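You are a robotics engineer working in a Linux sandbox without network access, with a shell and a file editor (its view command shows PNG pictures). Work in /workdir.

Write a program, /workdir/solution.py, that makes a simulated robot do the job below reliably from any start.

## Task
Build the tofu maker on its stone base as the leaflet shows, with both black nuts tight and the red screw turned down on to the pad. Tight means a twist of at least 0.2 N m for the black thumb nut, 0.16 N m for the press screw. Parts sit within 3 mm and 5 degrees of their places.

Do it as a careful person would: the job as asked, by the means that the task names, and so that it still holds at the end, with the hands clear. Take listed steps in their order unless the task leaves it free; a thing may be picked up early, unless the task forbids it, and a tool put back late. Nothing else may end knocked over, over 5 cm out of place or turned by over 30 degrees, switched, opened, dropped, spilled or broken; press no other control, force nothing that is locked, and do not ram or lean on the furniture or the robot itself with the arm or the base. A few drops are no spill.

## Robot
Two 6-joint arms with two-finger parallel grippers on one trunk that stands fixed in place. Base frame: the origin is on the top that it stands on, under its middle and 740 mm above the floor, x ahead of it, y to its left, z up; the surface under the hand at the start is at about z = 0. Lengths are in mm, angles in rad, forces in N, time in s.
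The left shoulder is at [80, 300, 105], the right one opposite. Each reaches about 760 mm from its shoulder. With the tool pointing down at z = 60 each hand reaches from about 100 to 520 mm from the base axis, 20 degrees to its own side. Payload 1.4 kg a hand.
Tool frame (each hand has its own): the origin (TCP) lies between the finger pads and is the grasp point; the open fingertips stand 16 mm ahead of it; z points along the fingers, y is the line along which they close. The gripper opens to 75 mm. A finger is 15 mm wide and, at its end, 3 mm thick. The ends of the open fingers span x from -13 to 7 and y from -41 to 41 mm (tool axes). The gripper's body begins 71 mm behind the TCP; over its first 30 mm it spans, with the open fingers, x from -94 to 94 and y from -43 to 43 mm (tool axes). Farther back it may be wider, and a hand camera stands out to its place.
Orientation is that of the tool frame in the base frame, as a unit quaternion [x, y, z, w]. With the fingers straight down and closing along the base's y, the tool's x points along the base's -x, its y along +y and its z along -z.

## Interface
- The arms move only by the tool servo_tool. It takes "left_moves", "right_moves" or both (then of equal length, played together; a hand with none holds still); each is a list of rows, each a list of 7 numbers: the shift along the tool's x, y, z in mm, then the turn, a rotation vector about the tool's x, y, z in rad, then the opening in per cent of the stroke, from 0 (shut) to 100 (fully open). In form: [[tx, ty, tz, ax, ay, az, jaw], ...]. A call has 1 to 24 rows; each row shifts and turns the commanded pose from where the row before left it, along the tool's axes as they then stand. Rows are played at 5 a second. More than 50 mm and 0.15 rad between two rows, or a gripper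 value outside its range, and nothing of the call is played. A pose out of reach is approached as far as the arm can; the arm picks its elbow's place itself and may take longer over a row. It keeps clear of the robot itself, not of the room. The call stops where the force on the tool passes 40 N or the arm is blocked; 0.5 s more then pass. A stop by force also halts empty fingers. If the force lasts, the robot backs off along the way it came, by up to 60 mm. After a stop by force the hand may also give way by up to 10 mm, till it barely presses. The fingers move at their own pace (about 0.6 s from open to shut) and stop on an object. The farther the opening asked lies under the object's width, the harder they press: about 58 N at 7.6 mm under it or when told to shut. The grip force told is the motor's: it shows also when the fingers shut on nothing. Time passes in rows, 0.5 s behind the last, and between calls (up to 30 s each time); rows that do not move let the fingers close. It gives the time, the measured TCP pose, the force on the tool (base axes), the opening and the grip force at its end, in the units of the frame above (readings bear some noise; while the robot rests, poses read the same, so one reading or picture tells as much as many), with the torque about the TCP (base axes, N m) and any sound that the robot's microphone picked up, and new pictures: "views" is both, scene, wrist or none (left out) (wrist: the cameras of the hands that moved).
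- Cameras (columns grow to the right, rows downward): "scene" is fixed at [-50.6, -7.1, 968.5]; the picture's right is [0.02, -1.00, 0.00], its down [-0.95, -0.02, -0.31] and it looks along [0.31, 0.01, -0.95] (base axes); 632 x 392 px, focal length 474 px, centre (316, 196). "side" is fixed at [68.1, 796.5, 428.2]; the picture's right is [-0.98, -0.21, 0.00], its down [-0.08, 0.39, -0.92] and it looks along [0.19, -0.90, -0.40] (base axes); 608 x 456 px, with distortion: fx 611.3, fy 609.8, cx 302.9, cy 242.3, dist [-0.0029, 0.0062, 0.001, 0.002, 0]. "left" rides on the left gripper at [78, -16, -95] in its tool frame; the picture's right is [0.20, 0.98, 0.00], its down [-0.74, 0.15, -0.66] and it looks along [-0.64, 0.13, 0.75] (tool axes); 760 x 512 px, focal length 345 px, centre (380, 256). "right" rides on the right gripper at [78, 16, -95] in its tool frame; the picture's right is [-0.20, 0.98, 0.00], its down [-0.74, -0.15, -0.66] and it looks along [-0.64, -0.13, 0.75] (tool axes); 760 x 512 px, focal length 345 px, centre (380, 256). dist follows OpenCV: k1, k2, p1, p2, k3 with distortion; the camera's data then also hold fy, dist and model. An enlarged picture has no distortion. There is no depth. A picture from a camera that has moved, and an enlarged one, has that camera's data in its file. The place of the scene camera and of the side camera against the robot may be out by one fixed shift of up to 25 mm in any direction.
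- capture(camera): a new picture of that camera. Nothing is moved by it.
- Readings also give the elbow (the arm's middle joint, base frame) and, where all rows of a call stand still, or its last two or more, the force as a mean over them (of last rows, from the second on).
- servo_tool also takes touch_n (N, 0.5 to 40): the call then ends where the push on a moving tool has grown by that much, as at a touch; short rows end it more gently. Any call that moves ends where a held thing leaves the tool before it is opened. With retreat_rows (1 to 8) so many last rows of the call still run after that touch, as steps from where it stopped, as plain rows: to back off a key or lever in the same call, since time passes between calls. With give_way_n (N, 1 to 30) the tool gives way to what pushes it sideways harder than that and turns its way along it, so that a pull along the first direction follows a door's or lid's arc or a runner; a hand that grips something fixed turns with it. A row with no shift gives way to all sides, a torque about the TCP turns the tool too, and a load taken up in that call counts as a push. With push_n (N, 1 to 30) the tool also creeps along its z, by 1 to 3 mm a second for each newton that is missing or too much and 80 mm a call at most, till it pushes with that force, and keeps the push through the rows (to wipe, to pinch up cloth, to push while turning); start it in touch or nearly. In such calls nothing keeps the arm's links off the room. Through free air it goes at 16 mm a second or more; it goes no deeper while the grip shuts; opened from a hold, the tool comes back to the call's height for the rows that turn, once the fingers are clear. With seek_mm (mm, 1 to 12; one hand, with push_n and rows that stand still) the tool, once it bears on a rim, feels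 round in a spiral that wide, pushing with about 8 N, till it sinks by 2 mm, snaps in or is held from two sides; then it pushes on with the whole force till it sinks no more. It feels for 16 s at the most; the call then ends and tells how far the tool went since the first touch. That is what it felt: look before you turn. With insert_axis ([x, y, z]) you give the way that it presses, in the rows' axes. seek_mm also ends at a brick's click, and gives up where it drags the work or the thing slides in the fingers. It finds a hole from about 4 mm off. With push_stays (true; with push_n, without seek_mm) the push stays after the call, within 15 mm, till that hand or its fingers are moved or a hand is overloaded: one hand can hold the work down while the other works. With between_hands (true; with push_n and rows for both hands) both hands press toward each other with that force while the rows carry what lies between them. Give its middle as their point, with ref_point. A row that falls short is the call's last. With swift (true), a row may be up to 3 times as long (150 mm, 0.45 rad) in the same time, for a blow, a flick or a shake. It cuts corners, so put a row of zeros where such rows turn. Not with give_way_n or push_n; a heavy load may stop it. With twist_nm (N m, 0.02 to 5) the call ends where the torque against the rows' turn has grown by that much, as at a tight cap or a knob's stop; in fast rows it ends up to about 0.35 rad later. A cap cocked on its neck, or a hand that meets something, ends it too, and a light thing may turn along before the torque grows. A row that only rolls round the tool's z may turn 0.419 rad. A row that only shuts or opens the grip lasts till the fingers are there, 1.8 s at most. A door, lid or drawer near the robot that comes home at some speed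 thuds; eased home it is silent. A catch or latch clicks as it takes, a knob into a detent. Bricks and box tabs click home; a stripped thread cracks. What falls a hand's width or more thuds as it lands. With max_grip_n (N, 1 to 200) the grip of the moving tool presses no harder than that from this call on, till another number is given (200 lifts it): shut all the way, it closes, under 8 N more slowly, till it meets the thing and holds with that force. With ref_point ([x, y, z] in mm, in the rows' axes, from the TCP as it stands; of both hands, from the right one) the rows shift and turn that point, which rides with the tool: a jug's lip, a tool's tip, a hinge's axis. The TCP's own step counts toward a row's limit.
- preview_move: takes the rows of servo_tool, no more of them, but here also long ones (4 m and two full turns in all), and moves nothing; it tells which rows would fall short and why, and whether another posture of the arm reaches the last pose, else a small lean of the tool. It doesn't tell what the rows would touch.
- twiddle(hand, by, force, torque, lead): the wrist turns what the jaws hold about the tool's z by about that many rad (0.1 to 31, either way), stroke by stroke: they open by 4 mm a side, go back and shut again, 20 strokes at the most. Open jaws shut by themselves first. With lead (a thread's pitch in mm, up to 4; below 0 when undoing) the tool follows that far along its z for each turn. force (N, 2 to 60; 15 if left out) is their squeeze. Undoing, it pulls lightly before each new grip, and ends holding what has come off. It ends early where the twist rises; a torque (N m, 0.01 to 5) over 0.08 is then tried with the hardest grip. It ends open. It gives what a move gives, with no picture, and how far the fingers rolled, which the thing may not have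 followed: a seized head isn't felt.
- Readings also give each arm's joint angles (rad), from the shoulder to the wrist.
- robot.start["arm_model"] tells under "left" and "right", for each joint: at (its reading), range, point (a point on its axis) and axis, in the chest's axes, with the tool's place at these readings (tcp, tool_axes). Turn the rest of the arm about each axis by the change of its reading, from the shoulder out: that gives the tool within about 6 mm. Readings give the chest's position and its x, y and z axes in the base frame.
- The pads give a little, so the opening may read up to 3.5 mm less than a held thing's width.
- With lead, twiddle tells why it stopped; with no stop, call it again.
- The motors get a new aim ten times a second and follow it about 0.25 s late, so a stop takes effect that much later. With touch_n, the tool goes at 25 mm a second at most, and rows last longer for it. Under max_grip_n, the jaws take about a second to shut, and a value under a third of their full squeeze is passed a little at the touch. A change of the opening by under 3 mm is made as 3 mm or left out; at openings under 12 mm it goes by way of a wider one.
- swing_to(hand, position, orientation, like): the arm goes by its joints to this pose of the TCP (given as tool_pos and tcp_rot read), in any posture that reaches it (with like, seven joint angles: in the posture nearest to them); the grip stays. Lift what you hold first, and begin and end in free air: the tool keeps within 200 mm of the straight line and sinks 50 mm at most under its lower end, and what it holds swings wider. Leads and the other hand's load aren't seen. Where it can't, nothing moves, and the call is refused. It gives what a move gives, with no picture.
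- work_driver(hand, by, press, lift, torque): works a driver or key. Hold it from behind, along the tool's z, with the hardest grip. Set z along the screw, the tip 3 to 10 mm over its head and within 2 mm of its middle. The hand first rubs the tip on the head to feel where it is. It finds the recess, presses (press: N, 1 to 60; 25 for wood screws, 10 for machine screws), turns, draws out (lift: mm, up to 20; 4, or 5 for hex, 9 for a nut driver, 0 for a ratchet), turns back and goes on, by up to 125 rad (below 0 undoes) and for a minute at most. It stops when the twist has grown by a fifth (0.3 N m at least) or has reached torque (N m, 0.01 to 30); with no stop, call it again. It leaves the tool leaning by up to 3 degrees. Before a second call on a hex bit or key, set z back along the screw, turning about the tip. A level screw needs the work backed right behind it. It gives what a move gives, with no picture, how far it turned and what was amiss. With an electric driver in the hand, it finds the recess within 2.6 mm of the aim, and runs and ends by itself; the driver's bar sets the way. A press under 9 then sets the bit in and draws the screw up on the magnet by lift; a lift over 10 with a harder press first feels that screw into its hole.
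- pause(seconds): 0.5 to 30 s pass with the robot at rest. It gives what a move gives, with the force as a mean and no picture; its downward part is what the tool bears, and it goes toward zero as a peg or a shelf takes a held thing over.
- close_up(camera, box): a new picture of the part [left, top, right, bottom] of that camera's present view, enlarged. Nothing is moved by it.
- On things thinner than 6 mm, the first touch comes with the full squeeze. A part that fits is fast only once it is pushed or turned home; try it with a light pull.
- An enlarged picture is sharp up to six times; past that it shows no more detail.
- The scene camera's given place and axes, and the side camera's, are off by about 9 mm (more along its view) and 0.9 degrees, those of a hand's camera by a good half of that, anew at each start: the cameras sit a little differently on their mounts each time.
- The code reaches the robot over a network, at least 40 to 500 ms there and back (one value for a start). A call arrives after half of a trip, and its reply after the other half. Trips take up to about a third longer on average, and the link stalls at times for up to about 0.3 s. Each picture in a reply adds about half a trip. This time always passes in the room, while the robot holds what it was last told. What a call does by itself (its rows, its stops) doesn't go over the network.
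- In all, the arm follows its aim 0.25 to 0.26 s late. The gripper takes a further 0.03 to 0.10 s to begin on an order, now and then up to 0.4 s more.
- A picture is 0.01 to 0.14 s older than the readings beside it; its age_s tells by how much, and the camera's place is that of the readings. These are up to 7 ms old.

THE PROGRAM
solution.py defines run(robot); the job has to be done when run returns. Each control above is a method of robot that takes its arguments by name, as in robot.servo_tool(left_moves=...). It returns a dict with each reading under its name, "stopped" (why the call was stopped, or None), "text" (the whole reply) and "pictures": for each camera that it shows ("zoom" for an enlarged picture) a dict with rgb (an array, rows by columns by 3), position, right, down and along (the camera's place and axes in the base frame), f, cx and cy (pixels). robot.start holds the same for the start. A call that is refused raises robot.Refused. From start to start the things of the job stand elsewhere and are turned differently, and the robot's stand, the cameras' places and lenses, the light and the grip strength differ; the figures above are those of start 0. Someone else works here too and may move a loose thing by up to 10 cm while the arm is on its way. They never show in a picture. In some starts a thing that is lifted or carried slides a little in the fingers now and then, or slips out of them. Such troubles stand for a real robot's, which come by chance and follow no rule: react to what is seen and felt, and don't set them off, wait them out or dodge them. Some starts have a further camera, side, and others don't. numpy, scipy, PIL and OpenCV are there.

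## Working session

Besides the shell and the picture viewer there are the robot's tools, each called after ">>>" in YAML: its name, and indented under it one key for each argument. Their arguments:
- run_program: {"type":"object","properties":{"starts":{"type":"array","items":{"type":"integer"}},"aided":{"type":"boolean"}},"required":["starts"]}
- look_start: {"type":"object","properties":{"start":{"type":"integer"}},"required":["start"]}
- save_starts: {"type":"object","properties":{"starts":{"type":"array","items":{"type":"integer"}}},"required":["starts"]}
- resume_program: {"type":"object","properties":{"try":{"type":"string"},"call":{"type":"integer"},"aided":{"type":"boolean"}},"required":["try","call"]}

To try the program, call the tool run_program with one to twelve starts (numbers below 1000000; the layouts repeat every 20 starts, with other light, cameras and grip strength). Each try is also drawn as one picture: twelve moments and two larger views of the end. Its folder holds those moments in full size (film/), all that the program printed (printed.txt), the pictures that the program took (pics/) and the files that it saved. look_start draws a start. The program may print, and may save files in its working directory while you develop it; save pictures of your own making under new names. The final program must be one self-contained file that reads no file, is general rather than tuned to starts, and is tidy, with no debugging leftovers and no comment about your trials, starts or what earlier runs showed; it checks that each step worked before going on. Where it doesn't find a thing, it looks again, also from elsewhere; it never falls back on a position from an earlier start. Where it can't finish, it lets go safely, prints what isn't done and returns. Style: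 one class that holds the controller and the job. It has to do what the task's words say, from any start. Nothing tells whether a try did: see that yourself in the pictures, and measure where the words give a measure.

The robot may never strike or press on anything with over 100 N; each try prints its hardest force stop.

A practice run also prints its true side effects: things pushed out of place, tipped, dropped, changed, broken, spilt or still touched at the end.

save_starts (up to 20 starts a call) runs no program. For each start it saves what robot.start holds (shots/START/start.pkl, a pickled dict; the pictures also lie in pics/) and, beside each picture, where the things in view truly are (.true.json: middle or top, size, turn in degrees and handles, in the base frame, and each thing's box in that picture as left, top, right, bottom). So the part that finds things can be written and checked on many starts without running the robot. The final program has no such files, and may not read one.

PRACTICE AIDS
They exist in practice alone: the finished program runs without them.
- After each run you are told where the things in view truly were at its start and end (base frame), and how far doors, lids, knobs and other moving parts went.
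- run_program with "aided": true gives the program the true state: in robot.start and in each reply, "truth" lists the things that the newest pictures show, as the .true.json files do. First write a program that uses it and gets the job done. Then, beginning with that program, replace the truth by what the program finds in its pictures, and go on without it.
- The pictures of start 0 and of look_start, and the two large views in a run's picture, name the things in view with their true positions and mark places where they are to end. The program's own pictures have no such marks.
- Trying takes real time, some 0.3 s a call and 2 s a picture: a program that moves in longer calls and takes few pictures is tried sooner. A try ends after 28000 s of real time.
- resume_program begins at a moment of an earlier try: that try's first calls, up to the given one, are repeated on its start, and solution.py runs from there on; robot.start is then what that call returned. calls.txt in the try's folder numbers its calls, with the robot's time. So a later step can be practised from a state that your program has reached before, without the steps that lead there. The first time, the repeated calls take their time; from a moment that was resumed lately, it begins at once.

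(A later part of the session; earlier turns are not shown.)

```bash
cd /workdir; cat src/e_arm* src/g_core*
```

```text
# ---------------------------------------------------------------- arm kinematics

JOINTS = [0, 1, 3, 4, 5, 6]
STROKE = 75.0
STIFFNESS = np.array([80, 80, 80, 40, 10, 10]) * 1000.0  # N mm a rad

# The terms of an arm's error: for each joint an offset, a backlash, a sag and a passing play, then how the tool and
# the arm's foot are set off. The readings are taken to be right about the TCP's place at the start.
OFFSET, BACKLASH, SAG, PLAY, TOOL, FOOT = (slice(6 * i, 6 * i + 6) for i in range(6))
ERROR_SIGMA = np.array([[0.6, 0.5, 0.6, 3.2, 2.0, 2.8], [0.08, 0.03, 0.03, 0.04, 0.08, 0.05],
                        [0.01, 0.3, 0.5, 0.6, 0.6, 0.1], [0.07, 0.06, 0.07, 0.1, 0.1, 0.1],
                        [40, 30, 40, 0.3, 0.3, 0.3], [50, 50, 50, 0.25, 0.25, 0.1]]).ravel() * DEG
ERROR_DRIFT = np.repeat([0.03, 0, 0.1, 0, 0.1, 0.3], 6) * ERROR_SIGMA

# The terms of how far a joint rests from its aim: its friction band, its droop, and a shift of the commanded pose.
BAND = slice(0, 6)
LAG_START = np.r_[np.array([0.27, 0.6, 0.52, 0.4, 0.42, 0.45]) * DEG, np.zeros(9)]
LAG_SIGMA = np.repeat([0.12 * DEG, 0.25 * DEG, 2.0], [6, 6, 3])
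LAG_DRIFT = np.repeat([0.01 * DEG, 0.06 * DEG, 0.4], [6, 6, 3])


def new_linkage(start, hand):
    model = start["arm_model"][hand]
    chest = pose(start["chest position"], Rotation.from_matrix(np.array(start["chest axes"]).T).as_matrix())
    tool = pose(model["tcp"], Rotation.from_matrix(np.array(model["tool_axes"]).T).as_matrix())
    return SimpleNamespace(at=np.array(model["at"])[JOINTS], range=np.array(model["range"])[JOINTS],
                           point=apply(chest, np.array(model["point"])[JOINTS]), tool=chest @ tool,
                           axis=unit(np.array(model["axis"])[JOINTS] @ chest[:3, :3].T))


def forward(linkage, angles):
    """The tool's pose, and a point and the direction of each joint's axis."""
    T, points, axes = np.eye(4), [], []
    for point, axis, change in zip(linkage.point, linkage.axis, angles - linkage.at):
        points.append(T[:3, :3] @ point + T[:3, 3])
        axes.append(T[:3, :3] @ axis)
        R = turn(axis * change)
        T = T @ pose(point - R @ point, R)
    return T @ linkage.tool, np.array(points), np.array(axes)


def gap(A, B):
    """The shift and the turn, along the base's axes, that lead from A to B."""
    return np.r_[B[:3, 3] - A[:3, 3], turn_vector(B[:3, :3] @ A[:3, :3].T)]


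def jacobian(T, points, axes):
    return np.vstack([cross(axes, T[:3, 3] - points).T, axes.T])


def solve_joints(linkage, goal, angles):
    """The joint angles nearest to the given ones that reach the goal, or None."""
    scale = np.array([1, 1, 1, 200, 200, 200])
    for _ in range(25):
        T, points, axes = forward(linkage, angles)
        miss = gap(T, goal) * scale
        if np.abs(miss).max() < 0.01:
            return angles
        J = jacobian(T, points, axes) * scale[:, None]
        step = np.linalg.solve(J.T @ J + 10 * np.eye(6), J.T @ miss)
        angles = angles + step * min(1, 0.5 / np.abs(step).max())
    return None


def hand_pose(place, heading, lean=0.0):
    """Fingers down, the hand camera looking toward the heading, the fingers leaning that way (both in rad)."""
    return pose(place, turn(Z * heading) @ turn(-Y * lean) @ np.diag([-1.0, 1, -1]))


def read_pose(reply, hand):
    return pose(reply[hand + "_tool_pos"], Rotation.from_quat(reply[hand + "_tcp_rot"]).as_matrix())


def read_joints(reply, hand):
    return np.array(reply[hand + "_joint angles"])[JOINTS]


def new_arm(start, hand):
    """Angles are as read, and way is each joint's last direction."""
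    tool = new_frame(read_pose(start, hand))
    error = np.zeros(len(ERROR_SIGMA))
    error[BACKLASH] = np.array([-0.1, 0, 0, -0.02, -0.07, -0.02]) * DEG
    return SimpleNamespace(
        hand=hand, linkage=new_linkage(start, hand), tool=tool, command=tool.local, error=error, foot=np.eye(4),
        camera=new_frame(inverse(tool.local) @ camera_pose(start["pictures"][hand]), tool),
        fingers=[new_frame(np.eye(4), tool, FINGERS[side], 1.5) for side in (1, -1)],
        palm=new_frame(np.eye(4), tool, PALM, 2.0), lens=new_frame(np.eye(4), tool, LENSES[hand]),
        angles=read_joints(start, hand), way=np.zeros(6), lag=LAG_START, lag_cov=np.diag(LAG_SIGMA ** 2),
        jaw=STROKE, opening=STROKE, force=np.zeros(3), torque=np.zeros(3), held=None)


def limbs_of(arm):
    """A generous shape round a whole arm as it stands, in the base frame."""
    joints = np.vstack([forward(arm.linkage, arm.angles)[1], apply(arm.tool.local, [(-40, 0, -70), (60, 0, -110)])])
    sizes = (60, 65, 65, 65, 65, 65, 55, 35)
    lumps = [box_corners(joint - size, joint + size) for joint, size in zip(joints, sizes)]
    return hull_shape(*(np.vstack(pair) for pair in zip(lumps, lumps[1:])))


def error_terms(arm, angles, way):
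    """The matrix that turns an arm's error terms into joint angle errors."""
    T, points, axes = forward(arm.linkage, angles)
    load = dot(cross(apply(T, (-44, 0, -90)) - points, -Z), axes) / 300
    return np.hstack([np.eye(6), np.diag(way), np.diag(load), np.eye(6), np.zeros((6, 12))])


def foot_error(arm):
    """The motion, in the base frame, by which the whole arm is set off."""
    R = turn(arm.error[FOOT][3:])
    home, bent = (forward(arm.linkage, arm.linkage.at + way * arm.error[OFFSET])[0][:3, 3] for way in (0, 1))
    return pose(home + arm.error[FOOT][:3] - R @ bent, R)


def set_error(arm, error):
    arm.error = error
    arm.foot = foot_error(arm)
    arm.tool.local = true_pose(arm, arm.angles, arm.way)


def true_pose(arm, angles, way=np.zeros(6)):
    """Where the tool truly is at these readings."""
    bent = forward(arm.linkage, angles + error_terms(arm, angles, way) @ arm.error)[0]
    return nudged(arm.foot @ bent, arm.error[TOOL])


def error_effect(arm):
    """How the tool's true pose, along its own axes, changes with the arm's error terms."""
    terms = error_terms(arm, arm.angles, arm.way)
    now, home = forward(arm.linkage, arm.angles + terms @ arm.error), forward(arm.linkage, arm.linkage.at + arm.error[OFFSET])
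    effect = jacobian(*now) @ terms
    effect[:3, OFFSET] -= jacobian(*home)[:3]
    effect[:, FOOT] = np.eye(6)
    effect[:3, FOOT][:, 3:] = cross(np.eye(3), now[0][:3, 3] - home[0][:3, 3]).T
    effect = np.kron(np.eye(2), arm.tool.local[:3, :3].T) @ effect
    effect[:, TOOL] = np.eye(6)
    return effect


def angles_for(arm, goal, near=None, margin=1.5 * DEG):
    """The readings at which the tool is truly at the goal, or None if that is out of the joints' range."""
    if near is None:
        offset = goal[:3, 3] - arm.linkage.point[0]
        bearing = np.arctan2(offset[1], offset[0])
        twist = wrap(np.arctan2(-goal[1, 0], -goal[0, 0]) - bearing)
        senses = np.sign(arm.linkage.axis[[0, 5], 2])
        near = np.array([bearing * senses[0], 0.4, 1.5, 1.0, np.pi / 2, twist * senses[1]])
    angles = solve_joints(arm.linkage, inverse(arm.foot) @ goal @ inverse(nudged(np.eye(4), arm.error[TOOL])), near)
    if angles is None:
        return None
    angles = angles - error_terms(arm, angles - arm.error[OFFSET], np.zeros(6)) @ arm.error
    return angles if joint_room(arm, angles) > margin else None


def joint_room(arm, angles):
    return min((angles - arm.linkage.range[:, 0]).min(), (arm.linkage.range[:, 1] - angles).min())


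def path_through(arm, poses, near):
    """The readings for each of a row of poses, or None if one is out of reach."""
    path = [near]
    for goal in poses:
        path.append(angles_for(arm, goal, path[-1]))
        if path[-1] is None:
            return None


def straight(start, goal, step=15.0, angle=0.1):
    """Poses along the straight way to the goal, at most a step and an angle apart."""
    way = gap(start, goal)
    count = int(max(np.linalg.norm(way[:3]) / step, np.linalg.norm(way[3:]) / angle)) + 1
    return [pose(start[:3, 3] + way[:3] * s, turn(way[3:] * s) @ start[:3, :3]) for s in np.arange(1, count + 1) / count]


def nearest_on(poses, place):
    """The pose along a row of poses that is nearest to a given one."""
    fine = poses[:1] + [step for a, b in zip(poses, poses[1:]) for step in straight(a, b, 0.5, 0.004)]
    return min(fine, key=lambda step: np.linalg.norm(gap(step, place) * (1, 1, 1, 200, 200, 200)))


def paced(arm, path, pace):
    """The path at one entry a row: pace mm a row at the most, easing in and out."""
    poses = [forward(arm.linkage, angles)[0] for angles in path]
    steps = np.array([gap(a, b) for a, b in zip(poses, poses[1:])])
    rows = np.maximum(np.linalg.norm(steps[:, :3], axis=1) / pace, np.linalg.norm(steps[:, 3:], axis=1) / 0.12)
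    run = np.r_[0, np.cumsum(rows + 1e-6)]
    rates = np.ones(int(np.ceil(run[-1])) + (2 if run[-1] > 1.5 else 0))
    if len(rates) > 3:
        rates[0], rates[-2:] = 0.45, (0.6, 0.25)
    marks = np.cumsum(rates) / rates.sum() * run[-1]
    return np.column_stack([np.interp(marks, run, column) for column in np.asarray(path).T])


def strain(arm, point, force, torque=(0, 0, 0)):
    """How far the joints' aims must lie beyond the joints for the hand to press with a force (N) and a torque (N mm)."""
    _, points, axes = forward(arm.linkage, arm.angles)
    return dot(cross(point - points, force) + torque, axes) / STIFFNESS


def lag_terms(arm, angles, way):
    """The matrix that turns an arm's lag terms into how far the aims lie beyond the joints."""
    shifts = np.linalg.lstsq(jacobian(*forward(arm.linkage, angles)), np.eye(6, 3), rcond=1e-5)[0]
    return np.hstack([np.diag(way), np.eye(6), np.clip(shifts, -DEG, DEG)])


def slack_aim(arm, angles):
    """The aims that leave the joints at these readings with no strain."""
    return angles + lag_terms(arm, angles, np.zeros(6)) @ arm.lag


def learn_lag(arm, before, aim, last_step):
    """Learns from where the joints came to rest in free air, and from those that stuck under more than their band."""
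    moved = (np.abs(arm.angles - before) > 0.4 * DEG) & (np.abs(last_step) > 0.05 * DEG)
    pull = aim - slack_aim(arm, arm.angles)
    told = moved | (np.abs(pull) > 1.6 * arm.lag[BAND])
    terms = lag_terms(arm, arm.angles, np.where(moved, np.sign(last_step), 1.6 * np.sign(pull)))[told]
    surprise = (aim - arm.angles)[told] - terms @ arm.lag
    cov = arm.lag_cov + np.diag(LAG_DRIFT ** 2) * min(0.1 + np.abs(arm.angles - before).max(), 1)
    gain = cov @ terms.T @ np.linalg.inv(terms @ cov @ terms.T + np.diag((DEG ** 2 + surprise ** 2) / 16))
    arm.lag, arm.lag_cov = arm.lag + gain @ surprise, cov - gain @ terms @ cov


def present_aim(arm):
    """The joint aims of the commanded pose."""
    aim = solve_joints(arm.linkage, arm.command, arm.angles)
    return arm.angles if aim is None else aim


def aims_for(arm, path):
    """The joint aims that make the joints follow the path in spite of friction and backlash."""
    band = arm.lag[BAND]
    lag = np.clip(present_aim(arm) - slack_aim(arm, arm.angles), -2 * band, 2 * band)
    before, way, aims = arm.angles + arm.error[BACKLASH] * arm.way, arm.way.copy(), []
    for angles in path:
        step = angles - before
        moving = np.abs(step) > 0.02 * DEG
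        way = np.where(moving, np.sign(step), way)
        firm = np.clip(0.7 + np.abs(angles - arm.angles) / (2 * DEG), 0, 1) * band
        lag = np.where(moving, way * np.where(firm < band, np.maximum(lag * way, firm), firm), lag)
        before = np.where(moving, angles, before)
        aims.append(slack_aim(arm, angles) - arm.error[BACKLASH] * way + lag)
    return aims


# ---------------------------------------------------------------- the controller and the job

EVERY_WAY = range(0, 360, 15)


def holding(width, height, entry, spins=(0, 180), leans=(0, 10, 20, 35), shifts=(0,), veers=(0,),
            free_at=0, home=4, gape=14, stir=10):
    """How a part is held and set in: its width, the TCP's height in it, how high over its place it first meets
    something, the turns that it looks the same after, the hand's leans, shifts and turns on it, how high over its place
    it is let go, under what height nothing can hold it up any more, how far the fingers open to let it go, and how
    widely it may be slid about on what holds it up."""
    grips = [(0.05 * abs(lean - leans[0]) + 0.02 * abs(shift - shifts[0]) + 0.5 * veer,
              flat_pose(0, 0, 0, veer * DEG) @ hand_pose((shift, 0, height), 0, lean * DEG))
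             for veer in veers for lean in leans for shift in shifts]
    return SimpleNamespace(width=width, entry=entry, grips=grips, free_at=free_at, home=home, gape=gape, stir=stir,
                           spins=[flat_pose(0, 0, 0, spin * DEG) for spin in spins])


HOLDS = {"plate": holding(60, 20, 9, leans=(0, -10, -18, 10, 30), shifts=(0, -12, -22)),
         "long wall": holding(12, 53, 12, leans=(0, 10, 20, 35, -10, -20), shifts=(0, 20, -20), home=3),
         "short wall": holding(12, 58, 60, leans=(15, 22, 30), shifts=(0, -10), free_at=4, home=7.5, gape=6, stir=4),
         "board": holding(22, 32, 12, home=5),
         "pad": holding(28, 20, 8, EVERY_WAY),
         "beam": holding(30, 20, 34, leans=(15, 22, 30, 37), shifts=(0, -30, 30, -60)),
         "nut": holding(25.5, 22, 14, EVERY_WAY, (30, 22, 40), (-5,), free_at=7, home=11),
         "screw": holding(39, 66, 34, range(0, 360, 60), (35, 28, 21, 43, 51), (-3,), (0, 30), free_at=9.5, home=14)}

# How a part that has fallen may be pinched: the width, the axis that the fingers close along, and the points between
# their tips. Then the sides (of SIDES) that it may be set down on, first the one from which it is set in.
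PINCHES = {"plate": [(60, Y, [(x, 0, 6) for x in (0, 14, 28, 42, 53)]), (12, Z, [(0, 20, 6), (0, -20, 6), (44, 0, 6)])],
           "long wall": [(12, Y, [(x, 0, z) for x in (0, 35, 76) for z in (10, 50)]),
                         (60, Z, [(0, 0, 30), (38, 0, 30), (77, 0, 30)]), (17.5, X, [(76.25, 0, 44), (76.25, 0, 51)])],
           "short wall": [(12, Y, [(x, 0, z) for x in (0, 52) for z in (10, 50)]),
                          (60, Z, [(0, 0, 30), (52, 0, 30)]), (61, X, [(0, 0, 12), (0, 0, 19)]),
                          (16.5, X, [(51.75, 0, 12), (51.75, 0, 19)])],
           "board": [(22, Y, [(0, 0, 24), (35, 0, 24), (64, 0, 22)]), (59, Y, [(0, 0, 6), (40, 0, 6)]),
                     (32, Z, [(35, 0, 16)]), (20, Z, [(64, 0, 22)])],
           "pad": [(28, Y, [(0, 0, 8), (0, 0, 11)]), (16, Z, [(0, 0, 8)])],
           "beam": [(30, Y, [(0, 0, 10), (40, 0, 10), (80, 0, 10)]), (20, Z, [(20, 0, 10), (70, 0, 10)])],
           "nut": [(25.5, Y, [(0, 0, 10.5)]), (16, Z, [(0, 0, 8)])],
           "screw": [(43.7, X, [(0, 0, 61)]), (39, Y, [(0, 0, 61)]), (9.4, X, [(0, 0, 38)])]}
RESTS = {"plate": [0], "long wall": [0, 1, 2, 5], "short wall": [0, 1, 2, 5], "board": [0], "pad": [0, 3], "beam": [0],
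         "nut": [0, 3], "screw": [1]}
PINCH_GAPE, PINCH_SLANT = 9.0, 35.0


def hand_parts(tool, opening):
    """The fingers and the palm, as (shape, pose) pairs."""
< truncated lines 295-423 >
...           arm.force, arm.torque = (np.array(reply[arm.hand + key]) for key in ("_wrist_force", "_ft_torque"))
            for finger, side in zip(arm.fingers, (1, -1)):
                finger.local = pose(Y * side * arm.opening / 2)

    def view_of(self, picture, camera):
        return new_view(picture, camera, [part for arm in self.arms for part in arm.fingers + [arm.palm]])

    def effect_on(self, frames):
        """How the frames' poses change with the filter's state."""
        effect = np.zeros((6 * len(frames), len(self.cov)))
        for i, frame in enumerate(frames):
            arm = next((arm for arm in self.arms if arm.tool is frame), None)
            effect[6 * i:6 * i + 6, (arm or frame).block] = error_effect(arm) if arm else np.eye(6)
        return effect

    def match(self, views, bodies, eye, start, search=0.0, widest=10):
        """The best fit of bodies to views from a start; with search, also from that many sigmas off. Changes nothing."""
        frames, blockers = [eye] + bodies, self.things
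        homes = [frame.local for frame in frames]
        effect = self.effect_on(frames)
        prior = effect @ self.cov @ effect.T + 1e-10 * np.eye(len(effect))
        best = None
        others = likely_steps(views[0], bodies, blockers, frames, prior * search ** 2, self.draws) if search else []
        for start in [start] + others:
            for frame, home, step in zip(frames, homes, np.resize(start, (len(frames), 6))):
                frame.local = nudged(home, step)
            cov = fit(views, bodies, blockers, frames, prior, 4 if start.any() else widest, homes)
            shares, amounts = np.array([support(look_for(views, [body], blockers, 3)) for body in bodies]).T
            moved = np.concatenate([between(home, frame.local) for home, frame in zip(homes, frames)])
            merit = np.sqrt(amounts) @ np.maximum(shares - 0.3, 0) - 0.02 * moved @ np.linalg.solve(prior, moved)
            if best is None or merit > best.merit:
                best = SimpleNamespace(merit=merit, shares=shares, amounts=amounts, moved=moved, cov=cov,
                                       prior=prior, effect=effect)
        for frame, home in zip(frames, homes):
            frame.local = home
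        return best

    def observe(self, views, widest=10):
        """Fits the things to one camera's views and updates the belief; gives the things that are where expected."""
        eye = views[0].frame.parent or views[0].frame
        lying = [thing for thing in self.things if thing.parent is None and thing.fall is None]
        bodies = [thing for thing in lying if sum(outline(view, thing, self.things).weight.sum() for view in views) > 4]
        for thing in lying:
            thing.share = 0.0
            self.loosen(thing, ON_TABLE)
        if not bodies:
            return []
        found = self.match(views, bodies, eye, np.zeros(6), 0, widest)
        unsure = np.sqrt(np.diag(found.prior)[3:6]).max() > 1 * DEG
        if unsure or np.average(found.shares, weights=found.amounts + 1e-6) < 0.55:
            found = self.match(views, bodies, eye, found.moved, 1.2 if unsure else 2.5)
        if eye is not self.scene and found.shares.max() > FOUND:
            for body, share in zip(bodies, found.shares):
                body.misses = 0 if share > SEEN else body.misses + (share < 0.25)
        while True:
            for body, share in zip(bodies, found.shares):
                body.share = share
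            if found.shares.min() >= SEEN:
                break
            keep = found.shares >= min(SEEN, found.shares.min() + 0.15)
            bodies = [body for body, kept in zip(bodies, keep) if kept]
            if not bodies:
                return []
            found = self.match(views, bodies, eye, found.moved.reshape(-1, 6)[np.r_[True, keep]])
        gain = np.linalg.solve(found.prior, found.effect @ self.cov).T
        self.cov += gain @ (found.cov - found.prior) @ gain.T
        self.cov = (self.cov + self.cov.T) / 2
        self.correct(gain @ found.moved)
        return bodies

    def trial_fit(self, views, thing, start, prior, widest=10):
        """How well a thing alone fits views from a start, and where. Changes nothing."""
        home, thing.local = thing.local, start
        blockers = [body for body in self.things if body is not thing] + [thing]
        cov = fit(views, [thing], blockers, [thing], prior, widest)
        share, amount = support(look_for(views, [thing], blockers, 3))
        place, thing.local = thing.local, home
        return SimpleNamespace(share=share, amount=amount, place=place, cov=cov)

    def track(self, arm):
        """Fits what a hand holds to its newest picture; searches farther where it has slid in the fingers."""
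        thing = arm.held
        best = self.trial_fit([arm.view], thing, thing.local, thing.slack + carried(IN_HAND, thing.local))
        if best.share < thing.usual - 0.07:
            prior = carried(spread(3, 0.5, 3, 1, 4, 1), thing.local)
            slides = [pose((x, 0, z), turn(Y * tip * DEG)) for x in (-7, 0, 7) for z in (-6, 0, 6, 12) for tip in (-10, 0, 10)]
            slid = max((self.trial_fit([arm.view], thing, slide @ thing.local, prior) for slide in slides), key=lambda t: t.share)
            best = slid if slid.share > max(best.share + 0.04, FOUND) else best
        if best.share >= SEEN:
            thing.local, thing.slack = best.place, best.cov
        thing.share = best.share
        thing.usual += 0.5 * (max(thing.share, 0.6) - thing.usual)

    def correct(self, step):
        for frame in self.things + [self.scene]:
            frame.local = nudged(frame.local, step[frame.block])
        for arm in self.arms:
            set_error(arm, arm.error + step[arm.block])

    def calibrate(self, arm):
        """Finds how the hand camera sits on its mount, from the open fingers in its first picture."""
        views = [new_view(self.robot.start["pictures"][arm.hand], arm.camera)]
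        mount, prior = arm.camera.local, spread(4, 4, 8, 0.35, 0.35, 0.35)
        trials = []
        for shift in [np.zeros(3)] + [way * axis for axis in np.diag([5.0, 5, 10]) for way in (1, -1)]:
            arm.camera.local = nudged(mount, np.r_[shift, 0, 0, 0])
            fit(views, arm.fingers, [], [arm.camera], prior, 12, [mount])
            trials.append((support(look_for(views, arm.fingers, [], 3))[0], arm.camera.local))
        share, arm.camera.local = max(trials, key=lambda trial: trial[0])
        if share < SEEN:
            raise Trouble("the %s camera does not show the fingers" % arm.hand)

    # ------------------------------------------------------------ moving

    def play(self, arm, aims, rest=0, look=False, **options):
        """Sends joint aims to the robot as rows, then rest rows that stand still; tells whether the twist stopped it."""
        poses = [arm.command]
        for aim in aims:
            goal = arm.command if aim is None else forward(arm.linkage, aim)[0]
            poses += straight(poses[-1], goal, 45.0, 0.145)
        poses += poses[-1:] * rest
        rows = [[*map(float, between(a, b)), float(100 * arm.jaw / STROKE)] for a, b in zip(poses, poses[1:])]
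        for first in range(0, len(rows), 24):
            last = min(first + 24, len(rows))
            views = {"views": "wrist"} if look and last == len(rows) else {}
            reply = self.robot.servo_tool(**{arm.hand + "_moves": rows[first:last]}, **views, **options)
            arm.command = poses[last]
            self.note(reply)
            stopped = reply["stopped"] or ("out of reach" if "approached as far as" in reply["text"] else None)
            if stopped:
                arm.command = read_pose(reply, arm.hand)
                if "the measured one" not in reply["text"]:
                    arm.command = nearest_on(poses[first:last + 1], arm.command)
            if arm.held and ("left the tool" in reply["text"] or arm.opening < arm.held.hold.width - 6):
                self.forget(self.release(arm, 0))
                raise Trouble("the %s slipped out of the %s hand" % (self.lost[-1].kind, arm.hand))
            if stopped and "twist_nm" in options and "torque" in stopped:
                return True
            if stopped:
                raise Trouble("the %s arm was stopped: %s" % (arm.hand, stopped))
        if look:
            arm.view = self.view_of(reply["pictures"][arm.hand], arm.camera)
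            if arm.held:
                self.track(arm)
            self.observe([arm.view])
        return False

    def release(self, arm, fall):
        """Notes that what a hand held is free, and may have fallen that far; gives the thing."""
        thing, arm.held = arm.held, None
        self.relocate(thing, world(thing), spread(3, 3, 3, 3, 3, 3))
        thing.fall = fall
        return thing

    def follow(self, arm, path, pace=30.0, look=False, free=True):
        """Moves along a path of joint readings. In free air, learns how far the joints rest from their aims."""
        start = arm.angles
        aims = aims_for(arm, paced(arm, path, pace))
        self.play(arm, aims, rest=1 if look else 0, look=look)
        if free:
            learn_lag(arm, start, aims[-1], path[-1] - path[-2])

    def glide(self, arm, goal, pace=20.0, **options):
        """Moves the tool straight to a true pose."""
        path = path_through(arm, straight(arm.tool.local, goal), arm.angles)
        if path is None:
            raise Trouble("a pose is out of the %s arm's reach" % arm.hand)
        self.follow(arm, path, pace, **options)

    def look(self, arm):
        self.play(arm, [], rest=1, look=True)

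    def set_jaw(self, arm, opening, rest=1, **options):
        arm.jaw = opening
        self.play(arm, [], rest=1 + rest, **options)

    # ------------------------------------------------------------ keeping clear

    def clearance(self, arm, angles, opening, skip=None, load=None, limit=30.0, floor=-99.0):
        """How near hand, wrist and load come to anything, the arm's own foot and a floor included, up to the limit."""
        T = true_pose(arm, angles)
        parts = hand_parts(T, opening) + [(arm.lens.shape, T)] + ([(load.shape, T @ load.local)] if load else [])
        joints = apply(arm.foot, forward(arm.linkage, angles)[1])
        limbs = np.vstack([np.linspace(joints[2], joints[3], 7), joints[4:]])
        skins = [apply(place, shape.skin) for shape, place in parts]
        skin, foot = np.vstack(skins), joints[0] * (1, 1, 0)
        limit = min(limit, np.vstack(skins[2:])[:, 2].min(), skin[:, 2].min() - floor, np.hypot(*skins[2].T[:2]).min() - 78,
                    distance_to_line(skin, foot, foot + Z * joints[1, 2]) - 64, distance_to_line(skin, *joints[1:3]) - 50)
        for body in self.things + self.holders + self.fences + [MAST]:
            if body.parent is None and body is not skip:
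                limit = distance_to(body.shape, apply(inverse(body.local), limbs), limit + 45) - 45
                for shape, place in parts:
                    limit = distance_between(body.shape, body.local, shape, place, limit)
        return limit

    def lifted(self, arm, place, height, near):
        """The readings with the tool straight above a pose, leaning outward no more than it has to."""
        outward = unit((place[:3, 3] - arm.linkage.point[0]) * (1, 1, 0))
        for margin in (min(3 * DEG, joint_room(arm, near) - 0.3 * DEG), 0.0):
            for lean in np.arange(0, 60, 4) * DEG:
                goal = pose((*place[:2, 3], height), turn(cross(outward, Z) * lean) @ place[:3, :3])
                angles = angles_for(arm, goal, near, margin)
                if angles is not None:
                    return angles
        return None

    def rise(self, arm, angles, height):
        """The path straight up from a posture, or None."""
        place, path = true_pose(arm, angles), [angles]
        for level in np.arange(height, place[2, 3] + 5, -20.0)[::-1]:
            path.append(self.lifted(arm, place, level, path[-1]))
            if path[-1] is None:
                return None
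        return path

    def lift(self, arm, by, look=False):
        path = self.rise(arm, arm.angles, arm.tool.local[2, 3] + by)
        if path is None:
            raise Trouble("the %s hand cannot rise" % arm.hand)
        self.follow(arm, np.array(path), 10, look)

    def floor(self):
        """The height that a hand keeps above on its way: that of the tallest thing whose place may be unknown."""
        known = any(np.trace(self.cov[base.block, base.block][:2, :2]) < 8 ** 2 for base in self.named("base"))
        return 70.0 if known else POST_TOP + 8

    def route(self, arm, goal, opening):
        """The three legs of a clear way to the goal readings: up, across and down, as low as can be; or None."""
        ends = [true_pose(arm, angles)[2, 3] for angles in (arm.angles, goal)]
        best = (-np.inf, None)
        for height in [0] + list(np.arange(max(ends), 340, 25.0)):
            up, down = self.rise(arm, arm.angles, height), self.rise(arm, goal, height)
            if up and down:
                count = int(np.abs(down[-1] - up[-1]).max() / (2.5 * DEG)) + 2
                across = list(np.linspace(up[-1], down[-1], count))
                least = 18.0
                for angles in across[::-1]:
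                    least = self.clearance(arm, angles, opening, None, arm.held, least, self.floor())
                    if least < best[0] + 1:
                        break
                if least >= best[0] + 1:
                    best = (least, (up, across, down[::-1]))
                if least >= 17:
                    break
        return best[1] if best[0] >= 3 else None

    def go(self, arm, goal, jaw=None, look=False):
        """Goes to a true pose by a clear way, setting the fingers once it has risen."""
        angles, jaw = angles_for(arm, goal), arm.jaw if jaw is None else jaw
        if angles is None:
            raise Trouble("a pose is out of the %s arm's reach" % arm.hand)
        legs = self.route(arm, angles, max(arm.opening, jaw))
        if legs is None and goal is not PARKS[arm.hand]:
            self.park(arm)
            legs = self.route(arm, angles, max(arm.opening, jaw))
        if legs is None:
            raise Trouble("the %s arm finds no clear way" % arm.hand)
        for leg, last in zip(legs, (False, len(legs[2]) < 2, True)):
            if len(leg) > 1:
                self.follow(arm, np.array([arm.angles] + leg[1:]), 25.0 if arm.held else 35.0, look and last)
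            arm.jaw = jaw

    def park(self, arm):
        if np.linalg.norm(PARKS[arm.hand][:3, 3] - arm.tool.local[:3, 3]) > 40:
            self.go(arm, PARKS[arm.hand])

    def travel(self, arm, goal, jaw=None):
        """Parks the other hand, goes to a true pose and looks."""
        self.park(self.right if arm is self.left else self.left)
        self.go(arm, goal, jaw, look=True)
```

```bash
cd /workdir; sed -n 45,182p src/g_core.py
```

```text
         "nut": [0, 3], "screw": [1]}
PINCH_GAPE, PINCH_SLANT = 9.0, 35.0


def hand_parts(tool, opening):
    """The fingers and the palm, as (shape, pose) pairs."""
    return [(FINGERS[side], tool @ pose(Y * side * opening / 2)) for side in (1, -1)] + [(PALM, tool)]


@cache
def pinches_of(kind):
    """The tool's poses in a part's frame that pinch it from any side, with their widths and how unsure they are."""
    shape, found = SHAPES[kind], []
    for width, axis, points in PINCHES[kind]:
        across = np.c_[np.roll(axis, -1), axis, np.roll(axis, 1)]
        for point, angle, flip, depth in itertools.product(points, range(0, 360, 4), (0, np.pi), (-3, 0, 3, 7, 12)):
            grip = pose(point, across @ turn(Y * angle * DEG) @ turn(Z * flip)) @ pose(Z * (depth - 16))
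            unsure = 12 / (depth + 5) + np.linalg.norm(point - shape.ball[0]) / 30 + 20 / width
            found.append((grip, width, unsure))
    return SimpleNamespace(**dict(zip(("grips", "widths", "unsure"), map(np.array, zip(*found)))))


@cache
def slides_on(kind, k):
    """Tells whether the open fingers get to one of a part's pinches without touching it."""
    grip, opening = pinches_of(kind).grips[k], pinches_of(kind).widths[k] + PINCH_GAPE
    return all(distance_between(SHAPES[kind], np.eye(4), shape, place, 3) > 1.5
               for back in (0, 15, PINCH_SLANT) for shape, place in hand_parts(grip @ pose(-Z * back), opening))


def awkwardness(tools, widths):
    """How far from upright and how near to the table the hand is at many poses; infinite where that will not do."""
    up, height = tools[..., 2, :3], tools[..., 2, 3]
    tips = height + 16 * up[..., 2] - 7 * np.abs(up[..., 0]) - (widths / 2 + 7) * np.abs(up[..., 1])
    body = height + (up @ HAND_CORNERS.T).min(-1)
    cost = 3 * (1 + up[..., 2]) + 10 * np.abs(up[..., 1]) + 2 / np.maximum(tips, 1) + 30 / np.maximum(body, 1)
    return np.where((tips > 1) & (body > 4) & (np.abs(up[..., 1]) < 0.5) & (up[..., 2] < -0.3), cost, np.inf)


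# A thread's pitch, the squeeze (N) that runs it down, and the twist (N m) that it is tightened to.
THREADS = {"nut": SimpleNamespace(pitch=1.25, squeeze=25, tight=0.35),
           "screw": SimpleNamespace(pitch=3.0, squeeze=12, tight=0.32)}

KIT = ["base", "beam", "board", "plate", "long wall", "long wall", "short wall", "short wall", "screw", "pad", "nut", "nut"]

# Where parts are looked for, where the base is, and the spots that the hands look at when one is not found.
WORKSPACE, SURROUNDINGS = ((60, -380), (560, 430)), ((60, -500), (800, 550))
LOOKOUTS = [(300, 320), (340, 140), (190, 140), (200, -40), (400, -60), (300, -250), (450, 130), (190, -180)]
PARKS = {hand: hand_pose((290, side * 370, 225), side * 10 * DEG, 22 * DEG) for hand, side in (("left", 1), ("right", -1))}

# The share of a thing's edges that a picture must show: to go on believing in it, and to take it as found.
SEEN, FOUND = 0.42, 0.56
MAST = new_frame(np.eye(4), None, hull_shape(box_corners((-55, -55, 0), (55, 55, 100)), box_corners((-80, -30, 0), (30, 30, 400))))
LEVEL = spread(3, 3, 0.2, 0.3, 0.3, 2)
ON_TABLE = spread(0.15, 0.15, 0.02, 0.02, 0.02, 0.08)
IN_HAND = spread(0.4, 0.1, 0.4, 0.15, 0.6, 0.15)


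class Trouble(Exception):
    """A step cannot be finished."""


class TofuBuilder:
    def __init__(self, robot):
        self.robot = robot
        self.mishaps = (Trouble, robot.Refused)
        self.cov = np.zeros((0, 0))
        self.draws = np.random.default_rng(0)
        self.things = []
        self.lost = []
        self.holders = []
        self.fences = []
        self.failed = []
        self.first_scene, self.first_known = None, []
        self.arms = [new_arm(robot.start, hand) for hand in ("left", "right")]
        self.left, self.right = self.arms
        for arm in self.arms:
            self.enrol(arm, np.diag(ERROR_SIGMA ** 2))
        self.scene = new_frame(camera_pose(robot.start["pictures"]["scene"]))
        self.scene_size = robot.start["pictures"]["scene"]["rgb"].shape[:2]
        self.enrol(self.scene, spread(11, 11, 15, 0.7, 0.7, 0.7))
        self.note(robot.start)

    # ------------------------------------------------------------ what is believed
    # One Kalman filter holds the arms' errors, the scene camera's pose and the poses of all things.

    def enrol(self, owner, cov):
        owner.block = slice(len(self.cov), len(self.cov) + len(cov))
        self.cov = block_diag(self.cov, cov)

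    def loosen(self, owner, cov):
        self.cov[owner.block, owner.block] += cov

    def add_thing(self, kind, place, cov):
        thing = new_frame(place, None, SHAPES[kind], 0.5)
        vars(thing).update(kind=kind, placed=False, share=0.0, misses=0, fall=None, checked=False,
                           hold=None, levels=[0.0])
        self.enrol(thing, cov)
        self.things.append(thing)
        return thing

    def named(self, kind, placed=None):
        return [thing for thing in self.things if thing.kind == kind and placed in (None, thing.placed)]

    def relocate(self, thing, place, cov, parent=None):
        """Starts a thing's estimate afresh."""
        thing.local, thing.parent = place, parent
        self.cov[thing.block, :] = self.cov[:, thing.block] = 0
        self.loosen(thing, cov)

    def tie(self, thing, place, play):
        """Starts a thing's estimate afresh at a place on the base, which holds it there within some play."""
        base = self.named("base")[0]
        effect = carrier(inverse(base.local) @ place)
        thing.local = place
        self.cov[thing.block, :] = effect @ self.cov[base.block, :]
        self.cov[:, thing.block] = self.cov[:, base.block] @ effect.T
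        self.loosen(thing, play)

    def note(self, reply):
        """Takes in the readings of a reply."""
        for arm in self.arms:
            read = read_joints(reply, arm.hand)
            angles = solve_joints(arm.linkage, read_pose(reply, arm.hand), read)
            angles = read if angles is None else angles
            change = angles - arm.angles
            arm.angles, arm.way = angles, np.clip(arm.way + change / (0.12 * DEG), -1, 1)
            kept = np.ones(len(arm.error))
            kept[PLAY] = np.exp(-np.abs(change) / (2 * DEG) - 0.15 * (np.abs(change).max() > 1e-5))
            self.cov[arm.block, :] *= kept[:, None]
            self.cov[:, arm.block] *= kept
            self.loosen(arm, np.diag((1 - kept ** 2) * ERROR_SIGMA ** 2 + np.abs(change).max() * ERROR_DRIFT ** 2))
            set_error(arm, arm.error * kept)
            arm.opening = reply[arm.hand + "_opening"]
            arm.force, arm.torque = (np.array(reply[arm.hand + key]) for key in ("_wrist_force", "_ft_torque"))
            for finger, side in zip(arm.fingers, (1, -1)):
                finger.local = pose(Y * side * arm.opening / 2)
```

```bash
cd /workdir; cat src/h_find.py
```

```text
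    # ------------------------------------------------------------ finding and checking

    def missing(self):
        kinds = list(KIT)
        for thing in self.things:
            kinds.remove(thing.kind)
        return kinds

    def forget(self, thing):
        self.things = [other for other in self.things if other is not thing]
        self.lost.append(thing)

    def scene_view(self):
        """The scene camera's whole view, put together from four enlarged pictures."""
        high, wide = (size // 2 for size in self.scene_size)
        tiles = [[self.robot.close_up(camera="scene", box=[x, y, x + wide, y + high])["pictures"]["zoom"]
                  for x in (0, wide)] for y in (0, high)]
        whole = np.vstack([np.hstack([tile["rgb"] for tile in row]) for row in tiles])
        return self.view_of(dict(tiles[0][0], rgb=whole), self.scene)

    def overlaps(self, kind, place):
        """Tells whether a part at a place would stand in or on a known thing."""
        sunk = shifted(place, -Z * 3)
        return any(distance_between(other.shape, other.local, SHAPES[kind], sunk, 0) < -1.5
                   for other in self.things if other.parent is None)

    def best_guess(self, view, table, kind, guesses):
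        """The guess that fits a view best as a part of a kind, if any is good enough."""
        body, best = new_frame(None, None, SHAPES[kind], 0.5), (0, None)
        for guess in itertools.islice((guess for guess in guesses if not self.overlaps(kind, guess)), 7):
            trial = self.trial_fit([view], body, guess, spread(3, 3, 2, 0.5, 0.5, 3), 6)
            colour, bare = top_colour(view, table, trial.place, kind)
            merit = trial.share + 0.3 * colour + 0.2 * bare
            log("   guess", kind, trial.place[:3, 3], "%.2f %.0f %.2f %.2f" % (trial.share, trial.amount, colour, bare))
            if trial.share > 0.48 and trial.amount > 5 and colour > 0.45 and merit > max(best[0], 0.8):
                best = (merit, best[1]) if self.overlaps(kind, trial.place) else (merit, trial.place)
        return best[1]

    def discover(self, view):
        """Looks in a view for the parts that are missing, and takes those found into the belief."""
        table, count = table_tint(view), len(self.things)
        for kind in dict.fromkeys(self.missing()) if table is not None else []:
            foot, unsure, tilt = (7, 4, 1.2) if kind in HOLDERS else (0, 0.1, 0.05)
            guesses = top_guesses(view, table, kind, foot, *(SURROUNDINGS if kind == "base" else WORKSPACE))
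            while kind in self.missing():
                place = self.best_guess(view, table, kind, guesses)
                if place is None:
                    break
                self.add_thing(kind, levelled(place, foot), spread(30, 30, unsure, tilt, tilt, 6))
        if len(self.things) > count:
            self.observe([view], 3)
            self.things = self.things[:count] + [thing for thing in self.things[count:] if thing.share >= SEEN]

    def viewpoints(self, arm, place, earlier):
        """Poses from which a hand's camera sees a place from aslant, each with a cost. That is higher from afar, along
        the place's axes, and from the side of an earlier view."""
        target = place[:3, 3]
        out, used = target - arm.linkage.point[0], [unit(world(view.frame)[:3, 3] - target) for view in earlier]
        for veer, lean, side, up in itertools.product(np.arange(-75, 76, 15) * DEG, (12, 22, 32), (0, -0.5, 0.5), (0.25, 0.1, 0.4)):
            tool = hand_pose((0, 0, 0), np.arctan2(out[1], out[0]) + veer, lean * DEG)
            camera = tool @ arm.camera.local
            back = camera[:3, :3] @ -unit((side, -up, 1))
            cost = (abs(veer) + 1.5 * abs(wrap(yaw_of(tool) - yaw_of(place) - 45 * DEG, 90 * DEG)) + lean / 200 + 2 * abs(side)
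                    + 0.2 * abs(up - 0.25) + sum(5 * max(0.9 - np.linalg.norm(back - way), 0) for way in used))
            for distance in range(200, 401, 20):
                goal = shifted(tool, target + back * distance - camera[:3, 3])
                if goal[2, 3] > self.floor() + 25:
                    yield cost + distance / 60 + 3 * ((arm is self.left) != (target[1] > -100)), arm, goal

    def view_from_aslant(self, place, earlier=()):
        """Looks at a place, if it can be with the hand on its side of the table; gives the view."""
        options = [option for arm in self.arms for option in self.viewpoints(arm, place, earlier)]
        for _, arm, goal in sorted(options, key=lambda option: option[0]):
            angles = angles_for(arm, goal, None, 5 * DEG)
            if angles is not None and self.clearance(arm, angles, STROKE, None, None, 18, self.floor()) >= 18:
                self.travel(arm, goal, 45)
                return arm.view
        raise Trouble("no hand can get a view of a place")

    def reaches(self, seat):
        """Tells whether the left hand could hold a nut on a seat."""
        place = self.facing(self.left, seat, 0, 0)
        return any(angles_for(self.left, place @ grip) is not None for _, grip in HOLDS["nut"].grips)

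    def search(self):
        """Looks from more and more places till all parts are found."""
        for arm in self.arms:
            self.park(arm)
        self.first_scene = self.scene_view()
        self.discover(self.first_scene)
        self.first_scene = frozen(self.first_scene)
        for spot in self.draws.permutation(LOOKOUTS):
            if self.named("base") and not all(self.reaches(self.nut_place(end)) for end in (1, -1)):
                raise Trouble("the base stands beyond the hands' reach")
            if not self.missing():
                break
            view = self.view_from_aslant(flat_pose(*spot, 20, self.draws.uniform(0, np.pi / 2)))
            self.discover(self.scene_view())
            self.discover(view)
        if self.missing():
            raise Trouble("not found: " + ", ".join(self.missing()))

    def refit(self, views, thing, fall):
        """The best fit of a thing in views, anywhere near its last place or up to so far under it."""
        top = thing.local
        starts = [shifted(top, -Z * depth) for depth in np.linspace(0, fall, int(abs(fall) / 5) + 1)]
        trials = [self.trial_fit(views, thing, start, spread(2, 2, 2, 1.5, 1.5, 2), 6) for start in starts]
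        if max(trial.share for trial in trials) < 0.68:
            for start in starts[::-2]:
                thing.local = start
                for step in likely_steps(views[-1], [thing], self.things, [thing], spread(8, 8, 3, 4, 3, 6), self.draws, 3):
                    trials.append(self.trial_fit(views, thing, nudged(start, step), spread(3, 3, 3, 3, 3, 3), 5))
        thing.local = top
        best = max(trials, key=lambda trial: np.sqrt(trial.amount) * (trial.share - 0.35))
        log("INSPECT", thing.kind, "%.2f %.0f" % (best.share, best.amount), d6(gap(top, best.place)), [round(float(t.share), 2) for t in trials])
        return best

    def settled(self, views, thing, free):
        """A fit as good as the free one with the thing level at a height that it may rest at, or None."""
        for start in (levelled(free.place, height) for height in thing.levels):
            miss = gap(start, free.place)
            if abs(miss[2]) < 4.5 and np.linalg.norm(miss[3:]) < 6 * DEG:
                trial = self.trial_fit(views, thing, start, LEVEL, 6)
                log("  level", "%.2f" % trial.share, d6(miss))
                if trial.share > free.share - 0.04:
                    return trial
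        return None

    def inspect(self, thing):
        """Looks at a thing that was let go, fell or was not seen, and fits it afresh; gives the view that shows it.
        Forgets the thing if it is not there."""
        fall, views = min(thing.fall, thing.local[2, 3]), []
        while len(views) < 3:
            view = self.view_from_aslant(shifted(thing.local @ pose(thing.shape.ball[0] * 0.7), -Z * fall / 2), views)
            views.append(frozen(view))
            free = self.refit(views, thing, fall)
            level = self.settled(views, thing, free)
            best = level or free
            if best.share > (FOUND - 0.04 if len(views) > 1 else FOUND + 0.06 if level else 1):
                thing.placed = thing.placed and self.sits(best.place, thing.kind, thing.local, 4)
                self.relocate(thing, best.place, LEVEL if level else spread(2, 2, 1, 1, 1, 2))
                thing.fall, thing.misses, thing.checked = None, 0, True
                self.observe([view], 3)
                return view
        if thing.placed and support(look_for(views, [thing], self.things, 3))[0] > 0.3:
            thing.fall, thing.misses = None, 0
        else:
            self.forget(thing)
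        return None

    def known(self):
        return [(thing.kind, world(thing)) for thing in self.things]

    def marked(self, view, kind):
        """A view kept as it is now, with its evidence for a part of a kind."""
        view = frozen(view)
        view.evidence = colour_evidence(view, kind, self.known())
        return view

    def changes(self, kind):
        """The scene camera's view with its evidence for a part of a kind; what looks as it did at first is none."""
        for arm in self.arms:
            self.park(arm)
        scene = self.marked(self.scene_view(), kind)
        once = covered(scene, [(SHAPES[kind], place) for other, place in self.first_known if other == kind])
        stale = unchanged(scene, self.first_scene) & ~once
        scene.evidence[stale] = np.where(covered(scene, [(thing.shape, thing.local) for thing in self.things]), 0, -0.5)[stale]
        scene.evidence[covered(scene, [(limbs_of(arm), np.eye(4)) for arm in self.arms])] = 0
        return scene

    def hunt(self, views, sharp, thing, region, hints=()):
        """Fits of a part, however it lies, to the colours in views and to the edges in the sharp ones; the best first."""
        def tried(start):
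            trial = self.trial_fit(sharp, thing, start, spread(3, 3, 3, 6, 6, 6), 8)
            trial.colour = colour_score(views, thing.shape, trial.place[None])[0]
            trial.merit = np.sqrt(trial.amount * max(trial.colour + 0.1, 0)) * max(trial.share - 0.3, 0.02)
            log("   hunt", trial.place[:3, 3], trial.place[:3, 2], "%.2f %.0f %.2f" % (trial.share, trial.amount, trial.colour))
            return trial

        starts = likely_poses(views, thing.shape, region, self.draws, 12 if thing.shape.ball[1] > 30 else 24)
        trials = sorted(map(tried, starts + list(hints)), key=lambda trial: -trial.merit)
        trials += [tried(flipped(thing.shape, trial.place)) for trial in trials[:3]]
        return sorted(trials, key=lambda trial: -trial.merit)

    def follow_lead(self, scene, thing, lead):
        """Looks from three sides for a lost part that may lie at a pose or near it; gives its fit, or None."""
        views, hints, best = [], [lead], None
        for reach in (130, 40, 30):
            spot = apply(hints[0], thing.shape.ball[0])
            try:
                views.append(self.marked(self.view_from_aslant(pose(spot), views), thing.kind))
            except Trouble:
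                break
            region = spot[:2] + np.array([[-1], [1]]) * (thing.shape.ball[1] + reach)
            best, *others = self.hunt([scene] + views, views, thing, region, hints)
            log("LEAD", len(views), best.place[:3, 3], best.place[:3, 2], "%.2f %.0f %.2f" % (best.share, best.amount, best.colour))
            if best.colour < 0.05 or best.share < 0.35 and best.colour < 0.2:
                return None
            hints = [trial.place for trial in [best] + others[:3]]
        if len(views) < 2 or best.share < FOUND - 0.04:
            return None
        if thing.kind in ("plate", "beam") and best.place[2, 2] < 0:
            best.place = flipped(thing.shape, best.place)
        return self.settled(views, thing, best) or best

    def leads(self, scene, thing):
        """Poses to look at for a lost part: where the scene camera shows its like, where it was last, then all over."""
        table, middle = table_tint(scene), thing.shape.ball[0]
        guesses = [] if table is None else top_guesses(scene, table, thing.kind, 0, *WORKSPACE)
        upright, leads = self.best_guess(scene, table, thing.kind, guesses), []
        for trial in self.hunt([scene], [scene], thing, WORKSPACE, [] if upright is None else [upright]):
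            if trial.colour > 0.05 and all(np.linalg.norm(apply(trial.place - lead, middle)) > 60 for lead in leads):
                leads.append(trial.place)
        spots = [thing.local[:2, 3], *sorted(LOOKOUTS, key=lambda spot: np.linalg.norm(spot - thing.local[:2, 3]))]
        return leads[:3] + [flat_pose(*spot, 10) for spot in spots]

    def recover(self, thing):
        """Finds a part that fell or was moved."""
        scene = self.changes(thing.kind)
        for lead in self.leads(scene, thing):
            best = self.follow_lead(scene, thing, lead)
            if best:
                self.relocate(thing, best.place, spread(2, 2, 1, 1, 1, 2))
                thing.fall, thing.misses, thing.checked, thing.placed = None, 0, True, False
                self.lost = [other for other in self.lost if other is not thing]
                self.things.append(thing)
                return
        raise Trouble("the %s is not found" % thing.kind)

    def confirm(self, thing, share):
        """Makes sure that the newest picture shows a thing where it is believed to be."""
        if thing.share < share:
            thing.fall = 0
            raise Trouble("the %s is not seen where it was" % thing.kind)

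    def mark_surroundings(self):
        """Notes what raised parts stand in, and fences off the table beyond the kit, where other things stand."""
        for thing in self.things:
            place = levelled(thing.local, 0)
            known = any(np.linalg.norm(holder.local[:3, 3] - place[:3, 3]) < 15 for holder in self.holders)
            if thing.kind in HOLDERS and 3 < thing.local[2, 3] < 16 and thing.local[2, 2] > 0.99 and not known:
                self.holders.append(new_frame(place, None, HOLDERS[thing.kind]))
        first, now = (np.vstack([apply(place, SHAPES[kind].skin) for kind, place in known]).max(0)
                      for known in (self.first_known, self.known()))
        far, side, _ = np.maximum(first, now - (10, 25, 0))
        front = [(far + x, y, z) for x, z in ((22, 0), (300, 0), (170, 265), (300, 265)) for y in (-400, 700)]
        self.fences = [new_frame(np.eye(4), None, hull_shape(front, box_corners((120, side + 40, 0), (far, side + 200, 75))))]

    def take_stock(self):
        """Frees the hands, and makes sure of every part whose place is in doubt."""
        for arm in self.arms:
            if arm.held:
                self.put_back(arm)
        for thing in list(self.things):
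            if thing.misses >= 3 and thing.fall is None:
                thing.fall = 0
            if thing.fall is not None:
                self.inspect(thing)
        while self.lost:
            self.recover(self.lost[0])
        self.mark_surroundings()

    def survey(self):
        """Finds the kit, and learns from it how far off each arm's readings are."""
        self.search()
        self.view_from_aslant(self.on_base(0, 0, 50))
        walls = self.named("long wall") + self.named("short wall")
        self.view_from_aslant(pose(np.mean([wall.local[:3, 3] for wall in walls], axis=0) + Z * 30, walls[0].local[:3, :3]))
        self.first_known = self.known()
```

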